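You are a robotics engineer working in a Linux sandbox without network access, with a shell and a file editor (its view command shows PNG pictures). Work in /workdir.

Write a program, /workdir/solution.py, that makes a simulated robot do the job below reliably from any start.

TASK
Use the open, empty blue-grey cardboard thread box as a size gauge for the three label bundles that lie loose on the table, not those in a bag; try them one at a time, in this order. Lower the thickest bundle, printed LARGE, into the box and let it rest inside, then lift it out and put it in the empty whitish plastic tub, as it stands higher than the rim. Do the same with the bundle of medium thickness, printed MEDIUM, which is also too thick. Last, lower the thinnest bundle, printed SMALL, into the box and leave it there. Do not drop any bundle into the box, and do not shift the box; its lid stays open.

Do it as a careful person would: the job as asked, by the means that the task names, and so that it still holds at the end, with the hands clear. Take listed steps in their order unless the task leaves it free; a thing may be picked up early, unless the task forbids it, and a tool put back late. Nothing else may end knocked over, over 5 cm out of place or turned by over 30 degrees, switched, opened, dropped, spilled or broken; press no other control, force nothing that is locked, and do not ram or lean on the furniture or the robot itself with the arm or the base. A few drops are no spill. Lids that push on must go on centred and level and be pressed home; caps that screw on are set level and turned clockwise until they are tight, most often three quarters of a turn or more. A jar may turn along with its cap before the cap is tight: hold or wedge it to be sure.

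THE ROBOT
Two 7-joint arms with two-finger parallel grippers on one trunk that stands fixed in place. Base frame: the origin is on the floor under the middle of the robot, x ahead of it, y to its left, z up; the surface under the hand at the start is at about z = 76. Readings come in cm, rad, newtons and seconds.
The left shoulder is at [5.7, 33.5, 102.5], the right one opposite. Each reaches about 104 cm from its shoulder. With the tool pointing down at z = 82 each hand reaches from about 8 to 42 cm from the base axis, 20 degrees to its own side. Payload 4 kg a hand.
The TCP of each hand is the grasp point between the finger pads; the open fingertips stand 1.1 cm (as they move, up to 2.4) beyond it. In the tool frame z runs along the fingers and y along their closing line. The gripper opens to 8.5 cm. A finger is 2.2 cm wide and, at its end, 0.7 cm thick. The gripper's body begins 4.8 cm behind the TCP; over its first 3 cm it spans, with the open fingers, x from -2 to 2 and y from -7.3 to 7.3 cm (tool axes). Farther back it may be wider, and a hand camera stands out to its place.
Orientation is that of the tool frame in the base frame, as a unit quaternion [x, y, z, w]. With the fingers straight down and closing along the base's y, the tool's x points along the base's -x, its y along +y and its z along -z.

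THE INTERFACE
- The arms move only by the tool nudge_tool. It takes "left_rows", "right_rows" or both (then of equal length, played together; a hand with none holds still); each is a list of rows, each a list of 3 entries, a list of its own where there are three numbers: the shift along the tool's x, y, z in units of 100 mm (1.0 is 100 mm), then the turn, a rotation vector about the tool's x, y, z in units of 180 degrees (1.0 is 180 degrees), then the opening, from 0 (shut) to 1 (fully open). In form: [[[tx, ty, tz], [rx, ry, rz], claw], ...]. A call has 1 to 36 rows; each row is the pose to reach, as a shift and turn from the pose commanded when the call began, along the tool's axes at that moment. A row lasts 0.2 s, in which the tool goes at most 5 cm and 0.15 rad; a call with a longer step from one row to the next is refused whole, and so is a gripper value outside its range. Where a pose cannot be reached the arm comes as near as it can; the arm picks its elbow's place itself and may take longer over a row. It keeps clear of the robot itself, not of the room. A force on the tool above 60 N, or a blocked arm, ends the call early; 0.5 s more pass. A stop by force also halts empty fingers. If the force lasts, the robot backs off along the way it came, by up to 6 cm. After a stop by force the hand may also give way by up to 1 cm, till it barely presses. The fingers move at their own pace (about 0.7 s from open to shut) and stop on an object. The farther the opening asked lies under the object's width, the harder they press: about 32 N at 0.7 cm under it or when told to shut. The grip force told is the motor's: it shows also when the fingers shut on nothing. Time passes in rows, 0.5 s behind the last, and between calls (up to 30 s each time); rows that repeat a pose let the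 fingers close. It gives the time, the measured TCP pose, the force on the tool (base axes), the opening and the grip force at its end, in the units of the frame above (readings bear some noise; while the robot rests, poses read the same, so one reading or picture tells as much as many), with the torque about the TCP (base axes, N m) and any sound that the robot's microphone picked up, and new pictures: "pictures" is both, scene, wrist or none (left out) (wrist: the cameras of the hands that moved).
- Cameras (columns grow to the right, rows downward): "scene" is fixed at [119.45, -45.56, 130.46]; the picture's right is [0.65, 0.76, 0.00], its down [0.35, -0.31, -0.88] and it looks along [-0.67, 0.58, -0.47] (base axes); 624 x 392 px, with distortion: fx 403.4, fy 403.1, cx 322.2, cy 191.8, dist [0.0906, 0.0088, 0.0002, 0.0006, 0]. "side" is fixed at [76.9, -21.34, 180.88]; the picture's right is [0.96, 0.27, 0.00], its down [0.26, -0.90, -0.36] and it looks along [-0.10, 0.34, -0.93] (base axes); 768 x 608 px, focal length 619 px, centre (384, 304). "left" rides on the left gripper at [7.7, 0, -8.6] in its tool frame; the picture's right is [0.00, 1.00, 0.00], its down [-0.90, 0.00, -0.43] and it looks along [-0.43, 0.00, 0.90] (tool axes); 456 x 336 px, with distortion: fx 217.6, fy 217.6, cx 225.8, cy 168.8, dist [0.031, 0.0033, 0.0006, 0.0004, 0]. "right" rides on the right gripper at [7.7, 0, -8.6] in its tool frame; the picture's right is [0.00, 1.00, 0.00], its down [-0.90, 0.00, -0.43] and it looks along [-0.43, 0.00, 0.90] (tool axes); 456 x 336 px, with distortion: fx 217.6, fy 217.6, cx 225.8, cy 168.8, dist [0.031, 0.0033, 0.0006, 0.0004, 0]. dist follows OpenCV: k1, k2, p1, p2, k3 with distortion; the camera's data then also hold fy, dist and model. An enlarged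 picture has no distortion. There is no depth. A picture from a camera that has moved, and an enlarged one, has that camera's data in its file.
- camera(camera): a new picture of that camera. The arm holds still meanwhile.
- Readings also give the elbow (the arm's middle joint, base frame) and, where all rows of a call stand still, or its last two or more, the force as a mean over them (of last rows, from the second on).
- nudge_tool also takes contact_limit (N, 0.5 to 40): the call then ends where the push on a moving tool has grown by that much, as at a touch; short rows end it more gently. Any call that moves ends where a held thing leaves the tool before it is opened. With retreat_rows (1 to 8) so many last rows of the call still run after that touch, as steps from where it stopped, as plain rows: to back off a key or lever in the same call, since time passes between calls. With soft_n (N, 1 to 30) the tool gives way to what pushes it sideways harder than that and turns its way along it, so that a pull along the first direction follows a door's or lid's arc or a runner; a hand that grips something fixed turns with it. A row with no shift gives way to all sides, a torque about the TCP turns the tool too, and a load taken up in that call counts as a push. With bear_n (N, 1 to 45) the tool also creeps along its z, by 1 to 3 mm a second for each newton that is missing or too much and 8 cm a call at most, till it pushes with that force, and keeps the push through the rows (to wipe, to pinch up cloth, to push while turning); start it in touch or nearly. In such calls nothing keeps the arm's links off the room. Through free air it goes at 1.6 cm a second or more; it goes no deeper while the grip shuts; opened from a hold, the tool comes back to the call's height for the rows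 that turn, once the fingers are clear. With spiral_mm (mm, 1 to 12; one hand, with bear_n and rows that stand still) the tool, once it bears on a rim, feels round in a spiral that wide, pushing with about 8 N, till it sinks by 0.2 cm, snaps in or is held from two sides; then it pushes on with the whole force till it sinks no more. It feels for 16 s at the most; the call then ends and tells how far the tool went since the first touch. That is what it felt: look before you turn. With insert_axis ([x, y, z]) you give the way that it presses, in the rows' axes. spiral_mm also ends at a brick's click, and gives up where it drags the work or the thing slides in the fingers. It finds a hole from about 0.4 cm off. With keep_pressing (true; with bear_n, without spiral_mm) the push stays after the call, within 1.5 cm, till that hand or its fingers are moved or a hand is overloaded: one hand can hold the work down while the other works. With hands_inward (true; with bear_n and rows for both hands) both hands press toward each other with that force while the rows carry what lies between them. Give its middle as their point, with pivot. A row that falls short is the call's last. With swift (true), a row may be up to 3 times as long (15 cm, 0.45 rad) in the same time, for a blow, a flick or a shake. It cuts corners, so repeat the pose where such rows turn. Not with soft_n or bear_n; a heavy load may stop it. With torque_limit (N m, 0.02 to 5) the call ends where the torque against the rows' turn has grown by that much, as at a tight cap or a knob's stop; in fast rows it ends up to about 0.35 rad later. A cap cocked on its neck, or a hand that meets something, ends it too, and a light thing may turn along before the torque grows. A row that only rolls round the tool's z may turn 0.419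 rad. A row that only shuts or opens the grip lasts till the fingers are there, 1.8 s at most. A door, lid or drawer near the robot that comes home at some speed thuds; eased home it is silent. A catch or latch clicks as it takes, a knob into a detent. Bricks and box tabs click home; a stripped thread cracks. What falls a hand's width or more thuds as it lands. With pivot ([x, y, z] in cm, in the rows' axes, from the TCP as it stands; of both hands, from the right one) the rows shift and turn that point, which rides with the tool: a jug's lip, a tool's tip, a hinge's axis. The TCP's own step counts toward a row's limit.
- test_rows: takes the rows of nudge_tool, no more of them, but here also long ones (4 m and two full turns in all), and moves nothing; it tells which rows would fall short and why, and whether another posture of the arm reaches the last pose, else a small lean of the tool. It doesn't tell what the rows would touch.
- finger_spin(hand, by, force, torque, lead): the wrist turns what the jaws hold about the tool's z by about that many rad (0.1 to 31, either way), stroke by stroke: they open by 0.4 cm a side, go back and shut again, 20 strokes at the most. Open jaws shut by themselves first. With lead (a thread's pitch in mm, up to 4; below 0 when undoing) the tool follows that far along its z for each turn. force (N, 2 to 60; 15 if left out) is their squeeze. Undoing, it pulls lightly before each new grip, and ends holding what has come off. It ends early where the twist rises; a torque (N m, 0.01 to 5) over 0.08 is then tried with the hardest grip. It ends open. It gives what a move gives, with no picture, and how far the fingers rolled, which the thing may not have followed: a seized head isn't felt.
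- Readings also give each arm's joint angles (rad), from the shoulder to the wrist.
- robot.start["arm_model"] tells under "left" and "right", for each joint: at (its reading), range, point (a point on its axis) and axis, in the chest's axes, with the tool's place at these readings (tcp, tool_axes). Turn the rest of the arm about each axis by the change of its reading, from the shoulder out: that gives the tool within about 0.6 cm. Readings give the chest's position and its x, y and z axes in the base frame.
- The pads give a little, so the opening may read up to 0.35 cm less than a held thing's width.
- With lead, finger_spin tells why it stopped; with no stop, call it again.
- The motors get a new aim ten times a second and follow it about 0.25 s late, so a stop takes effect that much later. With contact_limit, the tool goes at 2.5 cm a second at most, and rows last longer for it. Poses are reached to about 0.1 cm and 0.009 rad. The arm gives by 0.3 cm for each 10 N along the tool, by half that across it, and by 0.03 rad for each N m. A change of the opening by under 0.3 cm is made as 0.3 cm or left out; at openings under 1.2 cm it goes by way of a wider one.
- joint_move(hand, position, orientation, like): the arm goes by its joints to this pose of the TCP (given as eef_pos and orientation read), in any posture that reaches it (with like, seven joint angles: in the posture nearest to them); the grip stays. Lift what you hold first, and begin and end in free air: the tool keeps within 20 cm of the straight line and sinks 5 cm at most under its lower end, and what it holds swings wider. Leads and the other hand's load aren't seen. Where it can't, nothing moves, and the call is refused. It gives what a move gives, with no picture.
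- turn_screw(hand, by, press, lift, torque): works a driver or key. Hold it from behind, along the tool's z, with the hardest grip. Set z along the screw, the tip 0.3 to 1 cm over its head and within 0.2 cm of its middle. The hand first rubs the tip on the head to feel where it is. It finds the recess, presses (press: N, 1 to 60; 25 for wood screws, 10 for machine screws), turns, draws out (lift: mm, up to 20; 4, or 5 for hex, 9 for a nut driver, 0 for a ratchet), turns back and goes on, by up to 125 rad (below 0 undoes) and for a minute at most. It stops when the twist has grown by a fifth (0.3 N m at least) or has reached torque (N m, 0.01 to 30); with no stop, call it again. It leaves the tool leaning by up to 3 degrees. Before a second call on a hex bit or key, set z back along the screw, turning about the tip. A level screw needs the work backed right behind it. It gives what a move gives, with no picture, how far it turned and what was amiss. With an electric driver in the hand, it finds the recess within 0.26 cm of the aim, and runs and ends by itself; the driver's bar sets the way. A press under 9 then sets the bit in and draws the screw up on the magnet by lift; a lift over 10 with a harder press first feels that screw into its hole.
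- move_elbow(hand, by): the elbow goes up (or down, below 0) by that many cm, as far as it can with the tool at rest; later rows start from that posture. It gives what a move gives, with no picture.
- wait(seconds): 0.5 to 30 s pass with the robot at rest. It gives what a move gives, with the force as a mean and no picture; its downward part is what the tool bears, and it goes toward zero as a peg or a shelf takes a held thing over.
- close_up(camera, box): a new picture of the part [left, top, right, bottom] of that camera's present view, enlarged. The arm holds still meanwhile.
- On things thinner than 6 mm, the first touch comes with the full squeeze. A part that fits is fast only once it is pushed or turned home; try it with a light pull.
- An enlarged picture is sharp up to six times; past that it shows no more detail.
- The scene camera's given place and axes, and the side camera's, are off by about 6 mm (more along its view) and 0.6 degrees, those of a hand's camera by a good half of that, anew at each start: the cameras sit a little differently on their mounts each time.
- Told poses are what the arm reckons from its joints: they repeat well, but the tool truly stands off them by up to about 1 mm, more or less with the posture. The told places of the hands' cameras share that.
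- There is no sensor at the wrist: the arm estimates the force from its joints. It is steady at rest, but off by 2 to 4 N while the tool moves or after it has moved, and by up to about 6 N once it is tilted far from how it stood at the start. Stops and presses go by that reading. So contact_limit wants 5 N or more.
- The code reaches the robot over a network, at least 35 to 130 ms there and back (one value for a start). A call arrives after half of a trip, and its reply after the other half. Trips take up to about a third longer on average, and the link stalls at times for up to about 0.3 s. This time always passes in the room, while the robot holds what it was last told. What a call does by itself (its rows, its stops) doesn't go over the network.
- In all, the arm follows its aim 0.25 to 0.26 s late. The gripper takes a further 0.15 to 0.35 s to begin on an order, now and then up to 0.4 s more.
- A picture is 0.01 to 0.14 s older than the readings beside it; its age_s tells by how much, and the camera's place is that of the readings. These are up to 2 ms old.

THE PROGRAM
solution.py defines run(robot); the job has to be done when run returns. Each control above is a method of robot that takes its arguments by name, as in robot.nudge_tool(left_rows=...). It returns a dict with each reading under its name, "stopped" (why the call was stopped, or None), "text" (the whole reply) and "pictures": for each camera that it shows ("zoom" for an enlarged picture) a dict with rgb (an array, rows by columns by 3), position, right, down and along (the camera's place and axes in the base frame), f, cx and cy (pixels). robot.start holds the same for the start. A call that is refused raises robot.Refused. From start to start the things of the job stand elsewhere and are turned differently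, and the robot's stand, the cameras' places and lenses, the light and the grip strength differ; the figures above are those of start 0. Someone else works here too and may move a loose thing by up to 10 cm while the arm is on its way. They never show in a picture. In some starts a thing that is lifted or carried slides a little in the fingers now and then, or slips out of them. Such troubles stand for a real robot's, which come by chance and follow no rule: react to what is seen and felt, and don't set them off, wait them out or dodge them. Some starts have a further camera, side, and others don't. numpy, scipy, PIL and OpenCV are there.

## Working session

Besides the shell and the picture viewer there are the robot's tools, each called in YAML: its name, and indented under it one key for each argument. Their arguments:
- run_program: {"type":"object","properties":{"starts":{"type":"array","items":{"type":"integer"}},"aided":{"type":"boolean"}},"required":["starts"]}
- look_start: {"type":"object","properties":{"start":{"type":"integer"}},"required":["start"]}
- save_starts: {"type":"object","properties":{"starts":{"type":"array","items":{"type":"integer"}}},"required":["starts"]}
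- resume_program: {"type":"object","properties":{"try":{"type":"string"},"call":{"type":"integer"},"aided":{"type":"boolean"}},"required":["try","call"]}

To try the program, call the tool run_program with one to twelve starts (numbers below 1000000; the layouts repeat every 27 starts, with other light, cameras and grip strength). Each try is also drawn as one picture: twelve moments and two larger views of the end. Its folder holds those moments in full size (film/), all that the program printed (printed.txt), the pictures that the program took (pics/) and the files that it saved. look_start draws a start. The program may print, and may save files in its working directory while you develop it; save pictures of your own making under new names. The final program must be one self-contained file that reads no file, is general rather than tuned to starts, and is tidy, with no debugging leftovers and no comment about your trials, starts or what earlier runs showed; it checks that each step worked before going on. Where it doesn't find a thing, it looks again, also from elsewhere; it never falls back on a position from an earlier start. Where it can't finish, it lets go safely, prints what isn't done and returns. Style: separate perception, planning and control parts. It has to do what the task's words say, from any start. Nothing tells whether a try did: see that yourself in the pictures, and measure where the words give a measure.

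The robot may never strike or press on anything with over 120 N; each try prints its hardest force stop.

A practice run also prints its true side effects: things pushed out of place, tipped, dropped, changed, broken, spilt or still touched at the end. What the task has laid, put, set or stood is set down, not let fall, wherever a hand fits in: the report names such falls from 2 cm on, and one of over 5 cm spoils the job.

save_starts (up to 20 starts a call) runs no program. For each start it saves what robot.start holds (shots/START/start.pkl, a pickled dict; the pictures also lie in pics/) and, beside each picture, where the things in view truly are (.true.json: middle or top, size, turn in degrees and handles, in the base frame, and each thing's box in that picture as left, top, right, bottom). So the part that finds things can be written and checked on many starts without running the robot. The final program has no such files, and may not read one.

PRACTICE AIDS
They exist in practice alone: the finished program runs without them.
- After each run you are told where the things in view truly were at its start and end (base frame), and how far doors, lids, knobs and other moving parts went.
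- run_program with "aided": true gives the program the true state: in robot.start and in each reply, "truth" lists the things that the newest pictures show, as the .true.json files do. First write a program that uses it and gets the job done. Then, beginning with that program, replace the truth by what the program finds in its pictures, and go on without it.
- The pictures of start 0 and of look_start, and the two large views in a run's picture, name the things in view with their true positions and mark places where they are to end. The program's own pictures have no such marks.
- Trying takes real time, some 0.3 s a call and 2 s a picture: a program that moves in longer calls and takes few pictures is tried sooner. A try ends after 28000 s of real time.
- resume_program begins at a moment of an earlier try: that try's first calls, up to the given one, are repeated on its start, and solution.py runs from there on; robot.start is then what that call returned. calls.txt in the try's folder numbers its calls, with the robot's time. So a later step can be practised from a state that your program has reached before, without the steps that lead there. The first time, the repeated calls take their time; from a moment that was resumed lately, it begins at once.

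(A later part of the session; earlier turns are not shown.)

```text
truly, at the end (base frame, cm): bundle of 200 LARGE labels middle [80.6, 11.8, 78.0], turned -106.0 degrees; top thread box middle [76.6, -19.7, 82.4], turned -89.0 degrees; spare tub middle [79.7, 12.1, 81.9], turned 32.0 degrees; bundle of 150 MEDIUM labels middle [81.3, 11.6, 80.8], turned -106.0 degrees; bundle of 100 SMALL labels middle [76.7, -19.7, 82.4], turned 107.0 degrees; ribbon end of the tied rolls middle [32.5, -31.1, 83.7], its own corners [[37.2, -27.5, 82.7], [27.2, -29.4, 80.8], [26.7, -28.9, 84.2], [37.2, -27.5, 86.2]], 53% lying open; fourth label of the ribbon middle [43.1, -50.7, 80.9], its own corners [[40.9, -48.7, 80.1], [40.5, -52.2, 80.1], [45.3, -52.8, 80.3], [45.7, -49.3, 80.3]], 99% lying open; label tub middle [52.3, -44.2, 81.9], turned -90.0 degrees; concrete weight middle [43.2, 36.1, 78.6], turned -90.0 degrees; label roll middle [43.1, -50.7, 78.7], turned -97.0 degrees; care label middle [45.9, -32.8, 78.6], its own corners [[49.0, -32.1, 79.7], [46.5, -29.7, 79.5], [42.9, -33.5, 77.4], [45.4, -35.9, 77.7]], 100% lying open; size label middle [48.1, -35.2, 78.0], its own corners [[45.0, -36.2, 77.6], [47.8, -38.0, 76.4], [51.2, -34.1, 78.3], [48.5, -32.4, 79.9]], 100% lying open; brand label middle [43.3, -36.4, 77.1], its own corners [[40.2, -35.6, 76.3], [41.4, -38.9, 76.1], [46.4, -37.1, 77.9], [45.2, -33.9, 78.2]], 100% lying open; third label of the ribbon middle [45.2, -51.0, 77.8], its own corners [[45.8, -49.3, 80.3], [45.3, -52.8, 80.3], [43.2, -52.5, 76.0], [43.7, -49.1, 76.0]], 54% lying open; brand label middle [41.8, -35.4, 76.8], its own corners [[43.6, -38.2, 76.9], [45.0, -35.1, 77.8], [40.1, -32.6, 76.7], [38.6, -35.7, 76.1]], 100% lying open; care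 label middle [49.4, -29.1, 79.4], its own corners [[51.0, -26.2, 79.1], [47.5, -26.3, 79.3], [47.7, -31.9, 79.8], [51.2, -31.8, 79.5]], 100% lying open
truly, parts that move: middle thread box lid turns from 0 (shut) to 150 (open) degrees: -0 at the start, -0 to -0 on the way, -0 at the end; top thread box lid turns from 0 (shut) to 150 (open) degrees: 150 at the start, 150 to 150 on the way, 150 at the end; bottom thread box lid turns from 0 (shut) to 150 (open) degrees: -0 at the start, -0 to -0 on the way, -0 at the end
LARGE rests in the box, its top 1.1 cm above the rim
LARGE lies in the tub
MEDIUM rests in the box, its top 0.3 cm above the rim
MEDIUM lies in the tub
SMALL rests in the box, its top 0.5 cm below the rim
Done: LARGE and MEDIUM are in the tub, SMALL is in the box

start 43: the program ran to its end; ended at 466 s after 262 calls; force stops 0; side effects: none; picture: runs/016_start43/film.png
truly, at the start (base frame, cm): bundle of 200 LARGE labels middle [73.5, -4.8, 77.6], turned 37.0 degrees; top thread box middle [81.6, -19.8, 82.4], turned -89.0 degrees; spare tub middle [75.4, 11.7, 81.9], turned 120.0 degrees; bundle of 150 MEDIUM labels middle [42.2, 16.2, 77.2], turned 45.0 degrees; bundle of 100 SMALL labels middle [57.0, 12.8, 76.8], turned -173.0 degrees; tied label rolls middle [36.7, -26.3, 81.6], turned -90.0 degrees; ribbon end of the tied rolls middle [37.5, -31.1, 83.7], its own corners [[42.2, -27.5, 82.7], [32.2, -29.4, 80.8], [31.7, -28.9, 84.2], [42.2, -27.5, 86.2]], 53% lying open; concrete weight middle [48.2, 36.1, 78.6], turned -90.0 degrees; care label middle [50.6, -19.6, 78.1], its own corners [[47.7, -21.1, 77.5], [50.5, -22.9, 78.4], [53.5, -18.2, 78.6], [50.7, -16.3, 77.8]], 100% lying open; care label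 middle [49.9, -20.5, 77.9], its own corners [[49.2, -17.3, 77.5], [46.9, -19.8, 76.8], [50.6, -23.7, 78.4], [52.9, -21.2, 79.0]], 100% lying open; care label middle [49.6, -18.7, 77.4], its own corners [[52.6, -17.6, 78.1], [50.1, -15.4, 77.3], [46.5, -19.8, 76.7], [49.1, -22.0, 77.5]], 100% lying open; size label middle [49.4, -22.3, 78.1], its own corners [[46.5, -21.1, 77.1], [47.0, -24.5, 77.6], [52.3, -23.5, 79.0], [51.8, -20.1, 78.6]], 100% lying open; size label middle [51.8, -18.9, 78.2], its own corners [[48.9, -17.5, 77.3], [49.3, -21.0, 77.8], [54.7, -20.3, 79.0], [54.3, -16.8, 78.7]], 100% lying open; care label middle [52.2, -18.4, 78.0], its own corners [[55.2, -17.2, 78.5], [52.5, -15.1, 77.8], [49.1, -19.5, 77.6], [51.8, -21.7, 78.3]], 100% lying open; size label middle [49.8, -23.8, 78.3], its own corners [[51.2, -20.7, 78.3], [47.8, -21.4, 77.2], [48.5, -26.8, 78.6], [51.8, -26.1, 79.4]], 100% lying open; size label middle [48.3, -21.6, 76.9], its own corners [[45.6, -23.3, 76.0], [48.6, -24.9, 76.8], [51.0, -19.9, 77.8], [48.0, -18.3, 76.8]], 100% lying open
truly, at the end (base frame, cm): bundle of 200 LARGE labels middle [76.3, 11.5, 78.0], turned 75.0 degrees; top thread box middle [81.7, -19.7, 82.4], turned -88.0 degrees; spare tub middle [75.4, 11.7, 81.9], turned 120.0 degrees; bundle of 150 MEDIUM labels middle [76.0, 12.3, 80.8], turned -57.0 degrees; bundle of 100 SMALL labels middle [81.4, -19.7, 82.4], turned 106.0 degrees; ribbon end of the tied rolls middle [37.5, -31.1, 83.7], its own corners [[42.2, -27.5, 82.7], [32.2, -29.4, 80.8], [31.7, -28.9, 84.2], [42.2, -27.5, 86.2]], 53% lying open; fourth label of the ribbon middle [48.1, -50.7, 80.9], its own corners [[45.9, -48.7, 80.1], [45.5, -52.2, 80.1], [50.3, -52.8, 80.3], [50.7,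 -49.3, 80.3]], 99% lying open; concrete weight middle [48.2, 36.1, 78.6], turned -90.0 degrees; label roll middle [48.1, -50.7, 78.7], turned -97.0 degrees; label tub middle [57.3, -44.2, 81.9], turned -90.0 degrees; tied label rolls middle [36.7, -26.3, 81.6], turned -90.0 degrees; care label middle [50.9, -32.8, 78.6], its own corners [[54.0, -32.1, 79.7], [51.5, -29.7, 79.5], [47.9, -33.5, 77.4], [50.4, -35.9, 77.7]], 100% lying open; brand label middle [48.3, -36.4, 77.1], its own corners [[45.2, -35.6, 76.3], [46.4, -38.9, 76.1], [51.4, -37.2, 77.9], [50.2, -33.9, 78.2]], 100% lying open; brand label middle [46.8, -35.4, 76.8], its own corners [[48.6, -38.2, 76.9], [50.0, -35.1, 77.8], [45.1, -32.6, 76.7], [43.6, -35.7, 76.1]], 100% lying open; brand label middle [46.6, -35.7, 76.7], its own corners [[49.5, -37.0, 77.2], [48.9, -33.7, 77.8], [43.6, -34.3, 76.1], [44.1, -37.8, 76.0]], 100% lying open; third label of the ribbon middle [50.2, -51.0, 77.8], its own corners [[50.8, -49.3, 80.3], [50.3, -52.8, 80.3], [48.2, -52.5, 76.0], [48.7, -49.1, 76.0]], 54% lying open
truly, parts that move: top thread box lid turns from 0 (shut) to 150 (open) degrees: 150 at the start, 150 to 150 on the way, 150 at the end; middle thread box lid turns from 0 (shut) to 150 (open) degrees: -0 at the start, -0 to -0 on the way, -0 at the end; bottom thread box lid turns from 0 (shut) to 150 (open) degrees: -0 at the start, -0 to -0 on the way, -0 at the end
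LARGE rests in the box, its top 1.1 cm above the rim
LARGE lies in the tub
MEDIUM no longer lies where it was seen
MEDIUM rests in the box, its top 0.3 cm above the rim
MEDIUM lies in the tub
SMALL rests in the box, its top 0.5 cm below the rim
Done: LARGE and MEDIUM are in the tub, SMALL is in the box

start 44: the program ran to its end; ended at 492 s after 311 calls; force stops 0; side effects: none; picture: runs/016_start44/film.png
truly, at the start (base frame, cm): bundle of 200 LARGE labels middle [67.8, 13.1, 77.6], turned -131.0 degrees; top thread box middle [81.6, -19.8, 82.4], turned -89.0 degrees; spare tub middle [81.0, -3.6, 81.9], turned 146.0 degrees; bundle of 150 MEDIUM labels middle [50.6, -7.6, 77.2], turned 126.0 degrees; bundle of 100 SMALL labels middle [60.3, 17.8, 76.8], turned -167.0 degrees; ribbon end of the tied rolls middle [37.5, -31.1, 83.7], its own corners [[42.2, -27.5, 82.7], [32.2, -29.4, 80.8], [31.7, -28.9, 84.2], [42.2, -27.5, 86.2]], 53% lying open; tied label rolls middle [36.7, -26.3, 81.6], turned -90.0 degrees; size label middle [48.2, -21.9, 77.4], its own corners [[45.3, -21.0, 76.1], [46.1, -24.4, 76.7], [51.1, -22.8, 78.7], [50.3, -19.5, 78.1]], 100% lying open; size label middle [49.3, -23.6, 78.0], its own corners [[50.4, -20.4, 78.1], [47.2, -21.4, 76.6], [48.1, -26.6, 78.3], [51.3, -25.7, 79.5]], 100% lying open
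truly, at the end (base frame, cm): bundle of 200 LARGE labels middle [83.3, -2.7, 78.0], turned -66.0 degrees; top thread box middle [81.7, -19.7, 82.4], turned -89.0 degrees; spare tub middle [81.0, -3.6, 81.9], turned 146.0 degrees; bundle of 150 MEDIUM labels middle [83.3, -2.6, 80.8], turned 111.0 degrees; bundle of 100 SMALL labels middle [81.6, -19.8, 82.4], turned 106.0 degrees; ribbon end of the tied rolls middle [37.5, -31.1, 83.7], its own corners [[42.2, -27.5, 82.7], [32.2, -29.4, 80.8], [31.7, -28.9, 84.2], [42.2, -27.5, 86.2]], 53% lying open; fourth label of the ribbon middle [48.1, -50.7, 80.9], its own corners [[45.9, -48.7, 80.1], [45.5, -52.2, 80.1], [50.3, -52.8, 80.3], [50.7, -49.3, 80.3]], 99% lying open; concrete weight middle [48.2, 36.1, 78.6], turned -90.0 degrees; tied label rolls middle [36.7, -26.3, 81.6], turned -90.0 degrees; label roll middle [48.1, -50.7, 78.7], turned -97.0 degrees; label tub middle [57.3, -44.2, 81.9], turned -90.0 degrees; care label middle [50.9, -32.9, 78.6], its own corners [[53.9, -32.1, 79.8], [51.3, -29.7, 79.5], [47.9, -33.6, 77.4], [50.4, -36.0, 77.7]], 100% lying open; brand label middle [47.9, -36.6, 77.0], its own corners [[44.8, -35.8, 76.3], [46.0, -39.1, 76.0], [51.0, -37.4, 77.8], [49.9, -34.1, 78.0]], 100% lying open; brand label middle [46.7, -35.5, 76.8], its own corners [[48.4, -38.3, 76.8], [49.9, -35.3, 77.7], [45.1, -32.6, 76.6], [43.5, -35.7, 76.1]], 100% lying open; brand label middle [46.5, -35.8, 76.6], its own corners [[49.4, -37.2, 77.1], [48.8, -33.8, 77.7], [43.5, -34.4, 76.1], [44.0, -37.8, 76.0]], 100% lying open; single cut label middle [37.5, -45.0, 76.0], its own corners [[36.4, -41.9, 76.0], [34.2, -44.6, 76.0], [38.6, -48.1, 76.1], [40.8, -45.3, 76.0]], 100% lying open
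truly, parts that move: top thread box lid turns from 0 (shut) to 150 (open) degrees: 150 at the start, 150 to 150 on the way, 150 at the end; middle thread box lid turns from 0 (shut) to 150 (open) degrees: -0 at the start, -0 to -0 on the way, -0 at the end; bottom thread box lid turns from 0 (shut) to 150 (open) degrees: -0 at the start, -0 to -0 on the way, -0 at the end
LARGE rests in the box, its top 1.2 cm above the rim
LARGE lies in the tub
the fingers stopped at 2.5 cm, not on MEDIUM
MEDIUM rests in the box, its top 0.4 cm above the rim
MEDIUM lies in the tub
SMALL rests in the box, its top 0.5 cm below the rim
Done: LARGE and MEDIUM are in the tub, SMALL is in the box

start 45: the program ran to its end; ended at 595 s after 359 calls; force stops 0; side effects: none; picture: runs/016_start45/film.png
truly, at the start (base frame, cm): bundle of 200 LARGE labels middle [69.5, 6.5, 77.6], turned 35.0 degrees; top thread box middle [76.6, -14.8, 82.4], turned -89.0 degrees; spare tub middle [73.3, 22.9, 81.9], turned 178.0 degrees; bundle of 150 MEDIUM labels middle [54.2, 29.7, 77.2], turned -111.0 degrees; bundle of 100 SMALL labels middle [33.1, 13.3, 76.8], turned -126.0 degrees; ribbon end of the tied rolls middle [32.5, -26.1, 83.7], its own corners [[37.2, -22.5, 82.7], [27.2, -24.4, 80.8], [26.7, -23.9, 84.2], [37.2, -22.5, 86.2]], 53% lying open; concrete weight middle [43.2, 41.1, 78.6], turned -90.0 degrees; tied label rolls middle [31.7, -21.3, 81.6], turned -90.0 degrees; care label middle [45.6, -14.6, 78.1], its own corners [[42.7, -16.1, 77.5], [45.5, -17.9, 78.4], [48.5, -13.2, 78.6], [45.7, -11.3, 77.8]], 100% lying open; size label middle [44.4, -17.3, 78.1], its own corners [[41.5, -16.0, 77.1], [42.0, -19.5, 77.6], [47.3, -18.5, 79.0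], [46.8, -15.1, 78.6]], 100% lying open; care label middle [44.9, -15.5, 77.9], its own corners [[44.2, -12.3, 77.5], [41.9, -14.8, 76.8], [45.6, -18.7, 78.4], [47.9, -16.2, 79.0]], 100% lying open; size label middle [46.8, -13.9, 78.2], its own corners [[43.9, -12.5, 77.3], [44.3, -16.0, 77.8], [49.7, -15.3, 79.0], [49.3, -11.8, 78.7]], 100% lying open; size label middle [44.8, -18.8, 78.3], its own corners [[46.2, -15.7, 78.3], [42.8, -16.4, 77.2], [43.5, -21.8, 78.6], [46.8, -21.1, 79.4]], 100% lying open; care label middle [47.2, -13.4, 78.0], its own corners [[50.2, -12.2, 78.5], [47.5, -10.1, 77.8], [44.1, -14.5, 77.6], [46.8, -16.6, 78.3]], 100% lying open; care label middle [44.6, -13.7, 77.4], its own corners [[47.6, -12.6, 78.1], [45.1, -10.4, 77.3], [41.5, -14.8, 76.7], [44.1, -17.0, 77.5]], 100% lying open; care label middle [44.9, -21.4, 78.5], its own corners [[42.2, -23.0, 77.5], [44.8, -24.7, 78.8], [47.7, -19.9, 79.4], [44.9, -18.2, 78.0]], 100% lying open
truly, at the end (base frame, cm): bundle of 200 LARGE labels middle [73.2, 23.0, 78.0], turned 83.0 degrees; top thread box middle [76.7, -14.7, 82.4], turned -88.0 degrees; spare tub middle [73.3, 22.9, 81.9], turned 178.0 degrees; bundle of 150 MEDIUM labels middle [72.7, 23.0, 80.8], turned -99.0 degrees; bundle of 100 SMALL labels middle [76.5, -14.7, 82.4], turned 92.0 degrees; fourth label of the ribbon middle [43.1, -45.7, 80.9], its own corners [[41.0, -43.7, 80.1], [40.5, -47.2, 80.1], [45.3, -47.8, 80.3], [45.7, -44.3, 80.3]], 99% lying open; label tub middle [52.3, -39.2, 81.9], turned -90.0 degrees; concrete weight middle [43.2, 41.1, 78.6], turned -90.0 degrees; label roll middle [43.1, -45.7, 78.7], turned -97.0 degrees; ribbon end of the tied rolls middle [32.5, -26.1, 83.7], its own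 corners [[37.2, -22.5, 82.7], [27.2, -24.4, 80.8], [26.7, -23.9, 84.2], [37.2, -22.5, 86.2]], 53% lying open; third label of the ribbon middle [45.2, -46.0, 77.8], its own corners [[45.8, -44.3, 80.3], [45.4, -47.8, 80.3], [43.2, -47.5, 76.0], [43.7, -44.1, 76.0]], 54% lying open; second label of the ribbon middle [40.6, -45.4, 76.0], its own corners [[43.6, -44.1, 76.0], [43.2, -47.5, 76.0], [37.6, -46.8, 76.0], [38.0, -43.4, 76.0]], 100% lying open; size label middle [49.7, -40.1, 76.5], its own corners [[50.2, -36.9, 76.6], [47.0, -38.2, 76.5], [49.2, -43.4, 76.5], [52.4, -42.0, 76.5]], 100% lying open; care label middle [45.9, -27.8, 78.6], its own corners [[49.0, -27.1, 79.7], [46.5, -24.7, 79.5], [42.9, -28.5, 77.4], [45.4, -30.9, 77.7]], 100% lying open; brand label middle [43.3, -31.4, 77.1], its own corners [[40.2, -30.6, 76.3], [41.4, -33.9, 76.1], [46.4, -32.1, 77.9], [45.2, -28.9, 78.2]], 100% lying open; size label middle [48.1, -30.2, 78.0], its own corners [[45.0, -31.2, 77.6], [47.8, -33.0, 76.4], [51.2, -29.1, 78.3], [48.5, -27.4, 79.9]], 100% lying open
truly, parts that move: top thread box lid turns from 0 (shut) to 150 (open) degrees: 150 at the start, 150 to 150 on the way, 150 at the end; middle thread box lid turns from 0 (shut) to 150 (open) degrees: -0 at the start, -0 to -0 on the way, -0 at the end; bottom thread box lid turns from 0 (shut) to 150 (open) degrees: -0 at the start, -0 to -0 on the way, -0 at the end
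LARGE rests in the box, its top 1.1 cm above the rim
LARGE lies in the tub
MEDIUM no longer lies where it was seen
MEDIUM rests in the box, its top 0.3 cm above the rim
MEDIUM lies in the tub
SMALL rests in the box, its top 0.4 cm below the rim
Done: LARGE and MEDIUM are in the tub, SMALL is in the box

start 46: the program ran to its end; ended at 478 s after 281 calls; force stops 0; side effects: none; picture: runs/016_start46/film.png
truly, at the start (base frame, cm): bundle of 200 LARGE labels middle [49.7, 22.5, 77.6], turned 29.0 degrees; top thread box middle [76.6, -14.8, 82.4], turned -89.0 degrees; spare tub middle [86.7, 32.6, 81.9], turned -79.0 degrees; bundle of 150 MEDIUM labels middle [66.3, 14.7, 77.2], turned 122.0 degrees; bundle of 100 SMALL labels middle [37.4, -0.8, 76.8], turned -79.0 degrees; ribbon end of the tied rolls middle [32.5, -26.1, 83.7], its own corners [[37.2, -22.5, 82.7], [27.2, -24.4, 80.8], [26.7, -23.9, 84.2], [37.2, -22.5, 86.2]], 53% lying open; care label middle [45.6, -14.6, 78.1], its own corners [[42.7, -16.1, 77.5], [45.5, -17.9, 78.4], [48.5, -13.2, 78.6], [45.7, -11.3, 77.8]], 100% lying open; size label middle [46.8, -13.9, 78.2], its own corners [[43.9, -12.5, 77.3], [44.3, -16.0, 77.8], [49.7, -15.3, 79.0], [49.3, -11.8, 78.7]], 100% lying open; care label middle [47.2, -13.4, 78.0], its own corners [[50.2, -12.2, 78.5], [47.5, -10.1, 77.8], [44.1, -14.5, 77.6], [46.8, -16.6, 78.3]], 100% lying open; care label middle [44.9, -15.5, 77.9], its own corners [[44.2, -12.3, 77.5], [41.9, -14.8, 76.8], [45.6, -18.7, 78.4], [47.9, -16.2, 79.0]], 100% lying open; size label middle [47.7, -19.8, 78.7], its own corners [[50.7, -21.1, 78.9], [50.1, -17.6, 78.4], [44.7, -18.7, 78.1], [45.3, -22.0, 78.8]], 100% lying open; size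 label middle [44.4, -17.3, 78.1], its own corners [[41.5, -16.0, 77.1], [42.0, -19.5, 77.6], [47.3, -18.5, 79.0], [46.8, -15.1, 78.6]], 100% lying open; care label middle [47.5, -19.8, 78.6], its own corners [[46.4, -22.9, 78.9], [49.8, -22.1, 79.1], [48.7, -16.7, 78.2], [45.3, -17.5, 78.0]], 100% lying open; care label middle [47.5, -22.7, 79.5], its own corners [[50.3, -20.9, 79.4], [47.1, -19.4, 79.4], [44.7, -24.4, 79.6], [47.9, -25.9, 79.7]], 100% lying open; size label middle [44.8, -18.8, 78.3], its own corners [[46.2, -15.7, 78.3], [42.8, -16.4, 77.2], [43.5, -21.8, 78.6], [46.8, -21.1, 79.4]], 100% lying open; brand label middle [50.6, -18.9, 78.8], its own corners [[47.9, -17.0, 78.4], [47.7, -20.4, 79.2], [53.3, -20.8, 79.0], [53.5, -17.4, 78.4]], 100% lying open
truly, at the end (base frame, cm): bundle of 200 LARGE labels middle [89.1, 32.6, 78.0], turned -90.0 degrees; top thread box middle [76.8, -14.7, 82.4], turned -89.0 degrees; spare tub middle [86.7, 32.6, 81.9], turned -79.0 degrees; bundle of 150 MEDIUM labels middle [89.1, 32.6, 80.8], turned 90.0 degrees; bundle of 100 SMALL labels middle [76.6, -14.6, 82.4], turned -73.0 degrees; fourth label of the ribbon middle [43.1, -45.7, 80.9], its own corners [[41.0, -43.7, 80.1], [40.5, -47.2, 80.1], [45.3, -47.8, 80.3], [45.7, -44.3, 80.3]], 99% lying open; label tub middle [52.3, -39.2, 81.9], turned -90.0 degrees; label roll middle [43.1, -45.7, 78.7], turned -97.0 degrees; ribbon end of the tied rolls middle [32.5, -26.1, 83.7], its own corners [[37.2, -22.5, 82.7], [27.2, -24.4, 80.8], [26.7, -23.9, 84.2], [37.2, -22.5, 86.2]], 53% lying open; concrete weight middle [43.2, 41.1, 78.6], turned -90.0 degrees; third label of the ribbon middle [45.2, -46.0, 77.8], its own corners [[45.8, -44.3, 80.3],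 [45.4, -47.8, 80.3], [43.2, -47.5, 76.0], [43.7, -44.1, 76.0]], 54% lying open; second label of the ribbon middle [40.6, -45.4, 76.0], its own corners [[43.6, -44.1, 76.0], [43.2, -47.5, 76.0], [37.6, -46.8, 76.0], [38.0, -43.4, 76.0]], 100% lying open; size label middle [49.7, -40.1, 76.5], its own corners [[50.2, -36.9, 76.6], [47.0, -38.2, 76.5], [49.2, -43.4, 76.5], [52.4, -42.0, 76.5]], 100% lying open; care label middle [45.9, -27.8, 78.6], its own corners [[49.0, -27.1, 79.7], [46.5, -24.7, 79.5], [42.9, -28.5, 77.4], [45.4, -30.9, 77.7]], 100% lying open; brand label middle [43.3, -31.4, 77.1], its own corners [[40.2, -30.6, 76.3], [41.4, -33.9, 76.1], [46.4, -32.1, 77.9], [45.2, -28.9, 78.2]], 100% lying open; size label middle [48.1, -30.2, 78.0], its own corners [[45.0, -31.2, 77.6], [47.8, -33.0, 76.4], [51.2, -29.1, 78.3], [48.5, -27.4, 79.9]], 100% lying open
truly, parts that move: top thread box lid turns from 0 (shut) to 150 (open) degrees: 150 at the start, 150 to 150 on the way, 150 at the end; middle thread box lid turns from 0 (shut) to 150 (open) degrees: -0 at the start, -0 to -0 on the way, -0 at the end; bottom thread box lid turns from 0 (shut) to 150 (open) degrees: -0 at the start, -0 to -0 on the way, -0 at the end; kitchen scale tare button slides from 0 (shut) to 2 (open) mm: -0 at the start, -0 to -0 on the way, -0 at the end
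LARGE rests in the box, its top 1.2 cm above the rim
LARGE lies in the tub
MEDIUM rests in the box, its top 0.3 cm above the rim
MEDIUM lies in the tub
SMALL rests in the box, its top 0.4 cm below the rim
Done: LARGE and MEDIUM are in the tub, SMALL is in the box

start 47: the program ran to its end; ended at 364 s after 233 calls; force stops 0; side effects: none; picture: runs/016_start47/film.png
truly, at the start (base frame, cm): bundle of 200 LARGE labels middle [54.7, 9.9, 77.6], turned 159.0 degrees; top thread box middle [76.6, -19.8, 82.4], turned -89.0 degrees; spare tub middle [76.4, 3.1, 81.9], turned -81.0 degrees; bundle of 150 MEDIUM labels middle [62.1, -1.7, 77.2], turned -59.0 degrees; bundle of 100 SMALL labels middle [35.3, 7.5, 76.8], turned 72.0 degrees; concrete weight middle [43.2, 36.1, 78.6], turned -90.0 degrees; ribbon end of the tied rolls middle [32.5, -31.1, 83.7], its own corners [[37.2, -27.5, 82.7], [27.2, -29.4, 80.8], [26.7, -28.9, 84.2], [37.2, -27.5, 86.2]], 53% lying open; tied label rolls middle [31.7, -26.3, 81.6], turned -90.0 degrees; care label middle [45.6, -19.6, 78.1], its own corners [[42.7, -21.1, 77.5], [45.5, -22.9, 78.4], [48.5, -18.2, 78.6], [45.7, -16.3, 77.8]], 100% lying open; size label middle [44.4, -22.3, 78.1], its own corners [[41.5, -21.0, 77.1], [42.0, -24.5, 77.6], [47.3, -23.5, 79.0], [46.8, -20.1, 78.6]], 100% lying open; care label middle [44.9, -20.5, 77.9], its own corners [[44.2, -17.3, 77.5], [41.9, -19.8, 76.8], [45.6, -23.7, 78.4], [47.9, -21.2, 79.0]], 100% lying open; size label middle [46.8, -18.9, 78.2], its own corners [[43.9, -17.5, 77.3], [44.3, -21.0, 77.8], [49.7, -20.3, 79.0], [49.3, -16.8, 78.7]], 100% lying open; size label middle [44.8, -23.8, 78.3], its own corners [[46.2, -20.7,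 78.3], [42.8, -21.4, 77.2], [43.5, -26.8, 78.6], [46.8, -26.1, 79.4]], 100% lying open; care label middle [44.6, -18.7, 77.4], its own corners [[47.6, -17.6, 78.1], [45.1, -15.4, 77.3], [41.5, -19.8, 76.7], [44.1, -22.0, 77.5]], 100% lying open; care label middle [47.2, -18.4, 78.0], its own corners [[50.2, -17.2, 78.5], [47.5, -15.1, 77.8], [44.1, -19.5, 77.6], [46.8, -21.6, 78.3]], 100% lying open; press stud middle [63.9, 27.2, 76.2], turned -90.0 degrees
truly, at the end (base frame, cm): bundle of 200 LARGE labels middle [78.1, 4.0, 78.0], turned 115.0 degrees; top thread box middle [76.7, -19.7, 82.4], turned -88.0 degrees; spare tub middle [76.4, 3.1, 81.9], turned -81.0 degrees; bundle of 150 MEDIUM labels middle [78.5, 4.1, 80.8], turned -62.0 degrees; bundle of 100 SMALL labels middle [76.7, -19.6, 82.4], turned 106.0 degrees; ribbon end of the tied rolls middle [32.5, -31.1, 83.7], its own corners [[37.2, -27.5, 82.7], [27.2, -29.4, 80.8], [26.7, -28.9, 84.2], [37.2, -27.5, 86.2]], 53% lying open; fourth label of the ribbon middle [43.1, -50.7, 80.9], its own corners [[40.9, -48.7, 80.1], [40.5, -52.2, 80.1], [45.3, -52.8, 80.3], [45.7, -49.3, 80.3]], 99% lying open; label tub middle [52.3, -44.2, 81.9], turned -90.0 degrees; concrete weight middle [43.2, 36.1, 78.6], turned -90.0 degrees; label roll middle [43.1, -50.7, 78.7], turned -97.0 degrees; care label middle [45.9, -32.8, 78.6], its own corners [[49.0, -32.1, 79.7], [46.5, -29.7, 79.5], [42.9, -33.5, 77.4], [45.4, -35.9, 77.7]], 100% lying open; size label middle [48.1, -35.2, 78.0], its own corners [[45.0, -36.2, 77.6], [47.8, -38.0, 76.4], [51.2, -34.1, 78.3], [48.5, -32.4, 79.9]], 100% lying open; brand label middle [43.3, -36.4, 77.1], its own corners [[40.2, -35.6, 76.3], [41.4, -38.9, 76.1], [46.4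, -37.1, 77.9], [45.2, -33.9, 78.2]], 100% lying open; third label of the ribbon middle [45.2, -51.0, 77.8], its own corners [[45.8, -49.3, 80.3], [45.3, -52.8, 80.3], [43.2, -52.5, 76.0], [43.7, -49.1, 76.0]], 54% lying open; brand label middle [41.8, -35.4, 76.8], its own corners [[43.6, -38.2, 76.9], [45.0, -35.1, 77.8], [40.1, -32.6, 76.7], [38.6, -35.7, 76.1]], 100% lying open; care label middle [49.4, -29.1, 79.4], its own corners [[51.0, -26.2, 79.1], [47.5, -26.3, 79.3], [47.7, -31.9, 79.8], [51.2, -31.8, 79.5]], 100% lying open
truly, parts that move: middle thread box lid turns from 0 (shut) to 150 (open) degrees: -0 at the start, -0 to -0 on the way, -0 at the end; top thread box lid turns from 0 (shut) to 150 (open) degrees: 150 at the start, 150 to 150 on the way, 150 at the end; bottom thread box lid turns from 0 (shut) to 150 (open) degrees: -0 at the start, -0 to -0 on the way, -0 at the end
LARGE rests in the box, its top 1.1 cm above the rim
LARGE lies in the tub
MEDIUM rests in the box, its top 0.3 cm above the rim
MEDIUM lies in the tub
SMALL no longer lies where it was seen
SMALL rests in the box, its top 0.5 cm below the rim
Done: LARGE and MEDIUM are in the tub, SMALL is in the box

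start 48: the program ran to its end; ended at 403 s after 237 calls; force stops 0; side effects: none; picture: runs/016_start48/film.png
truly, at the start (base frame, cm): bundle of 200 LARGE labels middle [64.1, 1.0, 77.6], turned -22.0 degrees; top thread box middle [76.6, -14.7, 82.4], turned -89.0 degrees; spare tub middle [86.9, 16.8, 81.9], turned 131.0 degrees; bundle of 150 MEDIUM labels middle [33.0, 15.3, 77.2], turned -95.0 degrees; bundle of 100 SMALL labels middle [51.9, -4.8, 76.8], turned 77.0 degrees; ribbon end of the tied rolls middle [32.5, -26.1, 83.7], its own corners [[37.2, -22.5, 82.7], [27.2, -24.4, 80.8], [26.7, -23.9, 84.2], [37.2, -22.5, 86.2]], 53% lying open; tied label rolls middle [31.7, -21.3, 81.6], turned -90.0 degrees; concrete weight middle [43.2, 41.1, 78.6], turned -90.0 degrees; care label middle [47.3, -22.5, 79.5], its own corners [[50.0, -20.6, 79.6], [46.8, -19.2, 79.6], [44.6, -24.3, 79.5], [47.8, -25.7, 79.7]], 100% lying open; care label middle [44.7, -21.3, 78.5], its own corners [[42.1, -23.0, 77.3], [44.8, -24.6, 78.8], [47.4, -19.7, 79.6], [44.8, -18.1, 77.9]], 100% lying open; size label middle [44.4, -18.6, 78.1], its own corners [[45.6, -15.5, 78.1], [42.4, -16.4, 76.7], [43.2, -21.7, 78.4], [46.4, -20.8, 79.5]], 100% lying open; size label middle [43.9, -17.0, 77.8], its own corners [[41.0, -16.5, 76.5], [42.1, -19.7, 77.3], [46.9, -17.6, 79.0], [45.8, -14.4, 78.3]], 100% lying open; care label middle [44.9, -14.3, 77.8], its own corners [[42.0, -15.8, 77.0], [44.9, -17.6, 78.1], [47.7, -12.8, 78.6], [44.9, -11.0, 77.4]], 100% lying open; care label middle [44.3, -15.3, 77.6], its own corners [[43.5, -12.1, 76.9], [41.3, -14.8, 76.2], [45.0, -18.5, 78.2], [47.2, -15.8, 79.0]], 100% lying open; size label middle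 [47.7, -19.8, 78.7], its own corners [[50.7, -21.0, 78.9], [50.1, -17.6, 78.4], [44.7, -18.7, 78.0], [45.3, -22.0, 78.9]], 100% lying open; care label middle [47.5, -19.8, 78.6], its own corners [[46.4, -22.9, 79.0], [49.8, -22.1, 79.1], [48.7, -16.7, 78.1], [45.3, -17.5, 78.0]], 100% lying open
truly, at the end (base frame, cm): bundle of 200 LARGE labels middle [89.4, 16.5, 78.0], turned -104.0 degrees; top thread box middle [76.7, -14.8, 82.4], turned -88.0 degrees; spare tub middle [86.9, 16.8, 81.9], turned 131.0 degrees; bundle of 150 MEDIUM labels middle [89.3, 16.3, 80.8], turned 77.0 degrees; bundle of 100 SMALL labels middle [76.6, -14.6, 82.4], turned 91.0 degrees; fourth label of the ribbon middle [43.1, -45.7, 80.9], its own corners [[41.0, -43.7, 80.1], [40.5, -47.2, 80.1], [45.3, -47.8, 80.3], [45.8, -44.3, 80.3]], 99% lying open; label tub middle [52.3, -39.2, 81.9], turned -90.0 degrees; label roll middle [43.1, -45.7, 78.7], turned -97.0 degrees; concrete weight middle [43.2, 41.1, 78.6], turned -90.0 degrees; ribbon end of the tied rolls middle [32.5, -26.1, 83.7], its own corners [[37.2, -22.5, 82.7], [27.2, -24.4, 80.8], [26.7, -23.9, 84.2], [37.2, -22.5, 86.2]], 53% lying open; third label of the ribbon middle [45.2, -46.0, 77.8], its own corners [[45.8, -44.3, 80.3], [45.4, -47.8, 80.3], [43.2, -47.5, 76.0], [43.7, -44.1, 76.0]], 54% lying open; second label of the ribbon middle [40.6, -45.4, 76.0], its own corners [[43.6, -44.1, 76.0], [43.2, -47.5, 76.0], [37.6, -46.8, 76.0], [38.1, -43.4, 76.0]], 100% lying open; size label middle [49.7, -40.1, 76.5], its own corners [[50.2, -36.9, 76.6], [47.0, -38.2, 76.5], [49.2, -43.4, 76.5], [52.4, -42.0, 76.5]], 100% lying open; care label middle [45.9, -27.8, 78.6], its own corners [[48.9, -27.1, 79.8],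 [46.4, -24.7, 79.5], [42.9, -28.6, 77.4], [45.4, -31.0, 77.7]], 100% lying open; brand label middle [43.1, -31.5, 77.0], its own corners [[40.0, -30.8, 76.3], [41.2, -34.0, 76.1], [46.2, -32.3, 77.8], [45.0, -29.0, 78.1]], 100% lying open; size label middle [48.1, -30.2, 78.0], its own corners [[45.0, -31.2, 77.6], [47.7, -33.1, 76.5], [51.2, -29.1, 78.2], [48.6, -27.4, 79.8]], 100% lying open
truly, parts that move: top thread box lid turns from 0 (shut) to 150 (open) degrees: 150 at the start, 150 to 150 on the way, 150 at the end; middle thread box lid turns from 0 (shut) to 150 (open) degrees: -0 at the start, -0 to -0 on the way, -0 at the end; bottom thread box lid turns from 0 (shut) to 150 (open) degrees: -0 at the start, -0 to -0 on the way, -0 at the end
LARGE rests in the box, its top 1.1 cm above the rim
LARGE lies in the tub
MEDIUM rests in the box, its top 0.3 cm above the rim
MEDIUM lies in the tub
SMALL rests in the box, its top 0.5 cm below the rim
Done: LARGE and MEDIUM are in the tub, SMALL is in the box

start 49: the program ran to its end; ended at 446 s after 253 calls; force stops 0; side effects: none; picture: runs/016_start49/film.png
truly, at the start (base frame, cm): bundle of 200 LARGE labels middle [42.1, 1.1, 77.6], turned 176.0 degrees; top thread box middle [81.6, -19.7, 82.4], turned -89.0 degrees; spare tub middle [87.5, 17.5, 81.9], turned -121.0 degrees; bundle of 150 MEDIUM labels middle [45.5, -7.4, 77.2], turned 157.0 degrees; bundle of 100 SMALL labels middle [60.2, 11.7, 76.8], turned -114.0 degrees; ribbon end of the tied rolls middle [37.5, -31.1, 83.7], its own corners [[42.2, -27.5, 82.7], [32.2, -29.4, 80.8], [31.7, -28.9, 84.2], [42.2, -27.5, 86.2]], 53% lying open; tied label rolls middle [36.7, -26.3, 81.6], turned -90.0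 degrees; care label middle [49.7, -26.3, 78.5], its own corners [[47.1, -28.0, 77.4], [49.8, -29.6, 78.9], [52.4, -24.7, 79.6], [49.7, -23.1, 77.9]], 100% lying open; care label middle [52.3, -27.5, 79.5], its own corners [[55.0, -25.6, 79.6], [51.8, -24.2, 79.6], [49.6, -29.3, 79.5], [52.8, -30.7, 79.7]], 100% lying open; size label middle [49.2, -23.5, 77.9], its own corners [[50.4, -20.4, 78.0], [47.2, -21.3, 76.6], [48.0, -26.6, 78.2], [51.2, -25.7, 79.4]], 100% lying open; size label middle [48.2, -21.9, 77.4], its own corners [[45.4, -20.9, 76.1], [46.0, -24.2, 76.7], [51.1, -22.9, 78.7], [50.4, -19.5, 78.1]], 100% lying open; care label middle [49.2, -29.1, 78.1], its own corners [[46.7, -27.2, 77.0], [46.6, -30.7, 77.0], [51.8, -30.9, 79.1], [51.9, -27.4, 79.2]], 100% lying open; size label middle [52.7, -24.8, 78.7], its own corners [[55.7, -26.0, 78.9], [55.1, -22.6, 78.4], [49.7, -23.7, 78.0], [50.3, -27.0, 78.9]], 100% lying open; care label middle [52.6, -24.8, 78.6], its own corners [[51.4, -27.9, 79.0], [54.8, -27.1, 79.1], [53.7, -21.7, 78.1], [50.3, -22.5, 78.0]], 100% lying open; care label middle [48.9, -20.2, 77.4], its own corners [[48.3, -17.0, 76.8], [46.0, -19.6, 76.1], [49.6, -23.3, 78.0], [51.9, -20.8, 78.8]], 100% lying open; care label middle [49.5, -19.2, 77.6], its own corners [[46.8, -20.8, 76.8], [49.6, -22.5, 77.9], [52.4, -17.7, 78.4], [49.5, -15.9, 77.3]], 100% lying open
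truly, at the end (base frame, cm): bundle of 200 LARGE labels middle [90.2, 16.9, 78.0], turned -103.0 degrees; top thread box middle [81.7, -19.7, 82.4], turned -89.0 degrees; spare tub middle [87.5, 17.5, 81.9], turned -121.0 degrees; bundle of 150 MEDIUM labels middle [89.9, 17.1, 80.8], turned 79.0 degrees; bundle of 100 SMALL labels middle [81.6, -19.7, 82.4], turned -74.0 degrees; ribbon end of the tied rolls middle [37.5, -31.1, 83.7], its own corners [[42.2, -27.5, 82.7], [32.2, -29.4, 80.8], [31.7, -28.9, 84.2], [42.2, -27.5, 86.2]], 53% lying open; fourth label of the ribbon middle [48.1, -50.7, 80.9], its own corners [[46.0, -48.7, 80.1], [45.5, -52.2, 80.1], [50.3, -52.8, 80.3], [50.8, -49.3, 80.3]], 99% lying open; concrete weight middle [48.2, 36.1, 78.6], turned -90.0 degrees; tied label rolls middle [36.7, -26.3, 81.6], turned -90.0 degrees; label tub middle [57.3, -44.2, 81.9], turned -90.0 degrees; label roll middle [48.1, -50.7, 78.7], turned -97.0 degrees; care label middle [50.9, -32.8, 78.6], its own corners [[53.9, -32.1, 79.8], [51.4, -29.7, 79.5], [47.9, -33.6, 77.4], [50.5, -36.0, 77.7]], 100% lying open; brand label middle [48.1, -36.5, 77.0], its own corners [[45.0, -35.7, 76.3], [46.2, -39.0, 76.1], [51.2, -37.3, 77.8], [50.0, -34.0, 78.1]], 100% lying open; brand label middle [46.7, -35.5, 76.8], its own corners [[48.4, -38.3, 76.8], [49.9, -35.2, 77.8], [45.0, -32.6, 76.7], [43.5, -35.7, 76.1]], 100% lying open; brand label middle [46.5, -35.8, 76.6], its own corners [[49.5, -37.1, 77.1], [48.9, -33.7, 77.8], [43.6, -34.3, 76.1], [44.0, -37.8, 76.0]], 100% lying open; third label of the ribbon middle [50.2, -51.0, 77.8], its own corners [[50.8, -49.3, 80.3], [50.4, -52.8, 80.3], [48.2, -52.5, 76.0], [48.7, -49.1, 76.0]], 54% lying open
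truly, parts that move: top thread box lid turns from 0 (shut) to 150 (open) degrees: 150 at the start, 150 to 150 on the way, 150 at the end; middle thread box lid turns from 0 (shut) to 150 (open) degrees: -0 at the start, -0 to -0 on the way, -0 at the end; bottom thread box lid turns from 0 (shut) to 150 (open) degrees: -0 at the start, -0 to -0 on the way, -0 at the end
LARGE rests in the box, its top 1.1 cm above the rim
LARGE lies in the tub
MEDIUM rests in the box, its top 0.4 cm above the rim
MEDIUM lies in the tub
SMALL rests in the box, its top 0.5 cm below the rim
Done: LARGE and MEDIUM are in the tub, SMALL is in the box
```

```bash
cd /workdir && cmp solution.py v/final_1.py && echo same && wc -l solution.py && ls runs | tail -15 && ls runs/016_start40
```

```text
same
1520 solution.py
015_start20
015_start24
015_start25
015_start26
015_start9
016_start40
016_start41
016_start42
016_start43
016_start44
016_start45
016_start46
016_start47
016_start48
016_start49
calls.txt
film
film.png
pics
printed.txt
solution.py
```

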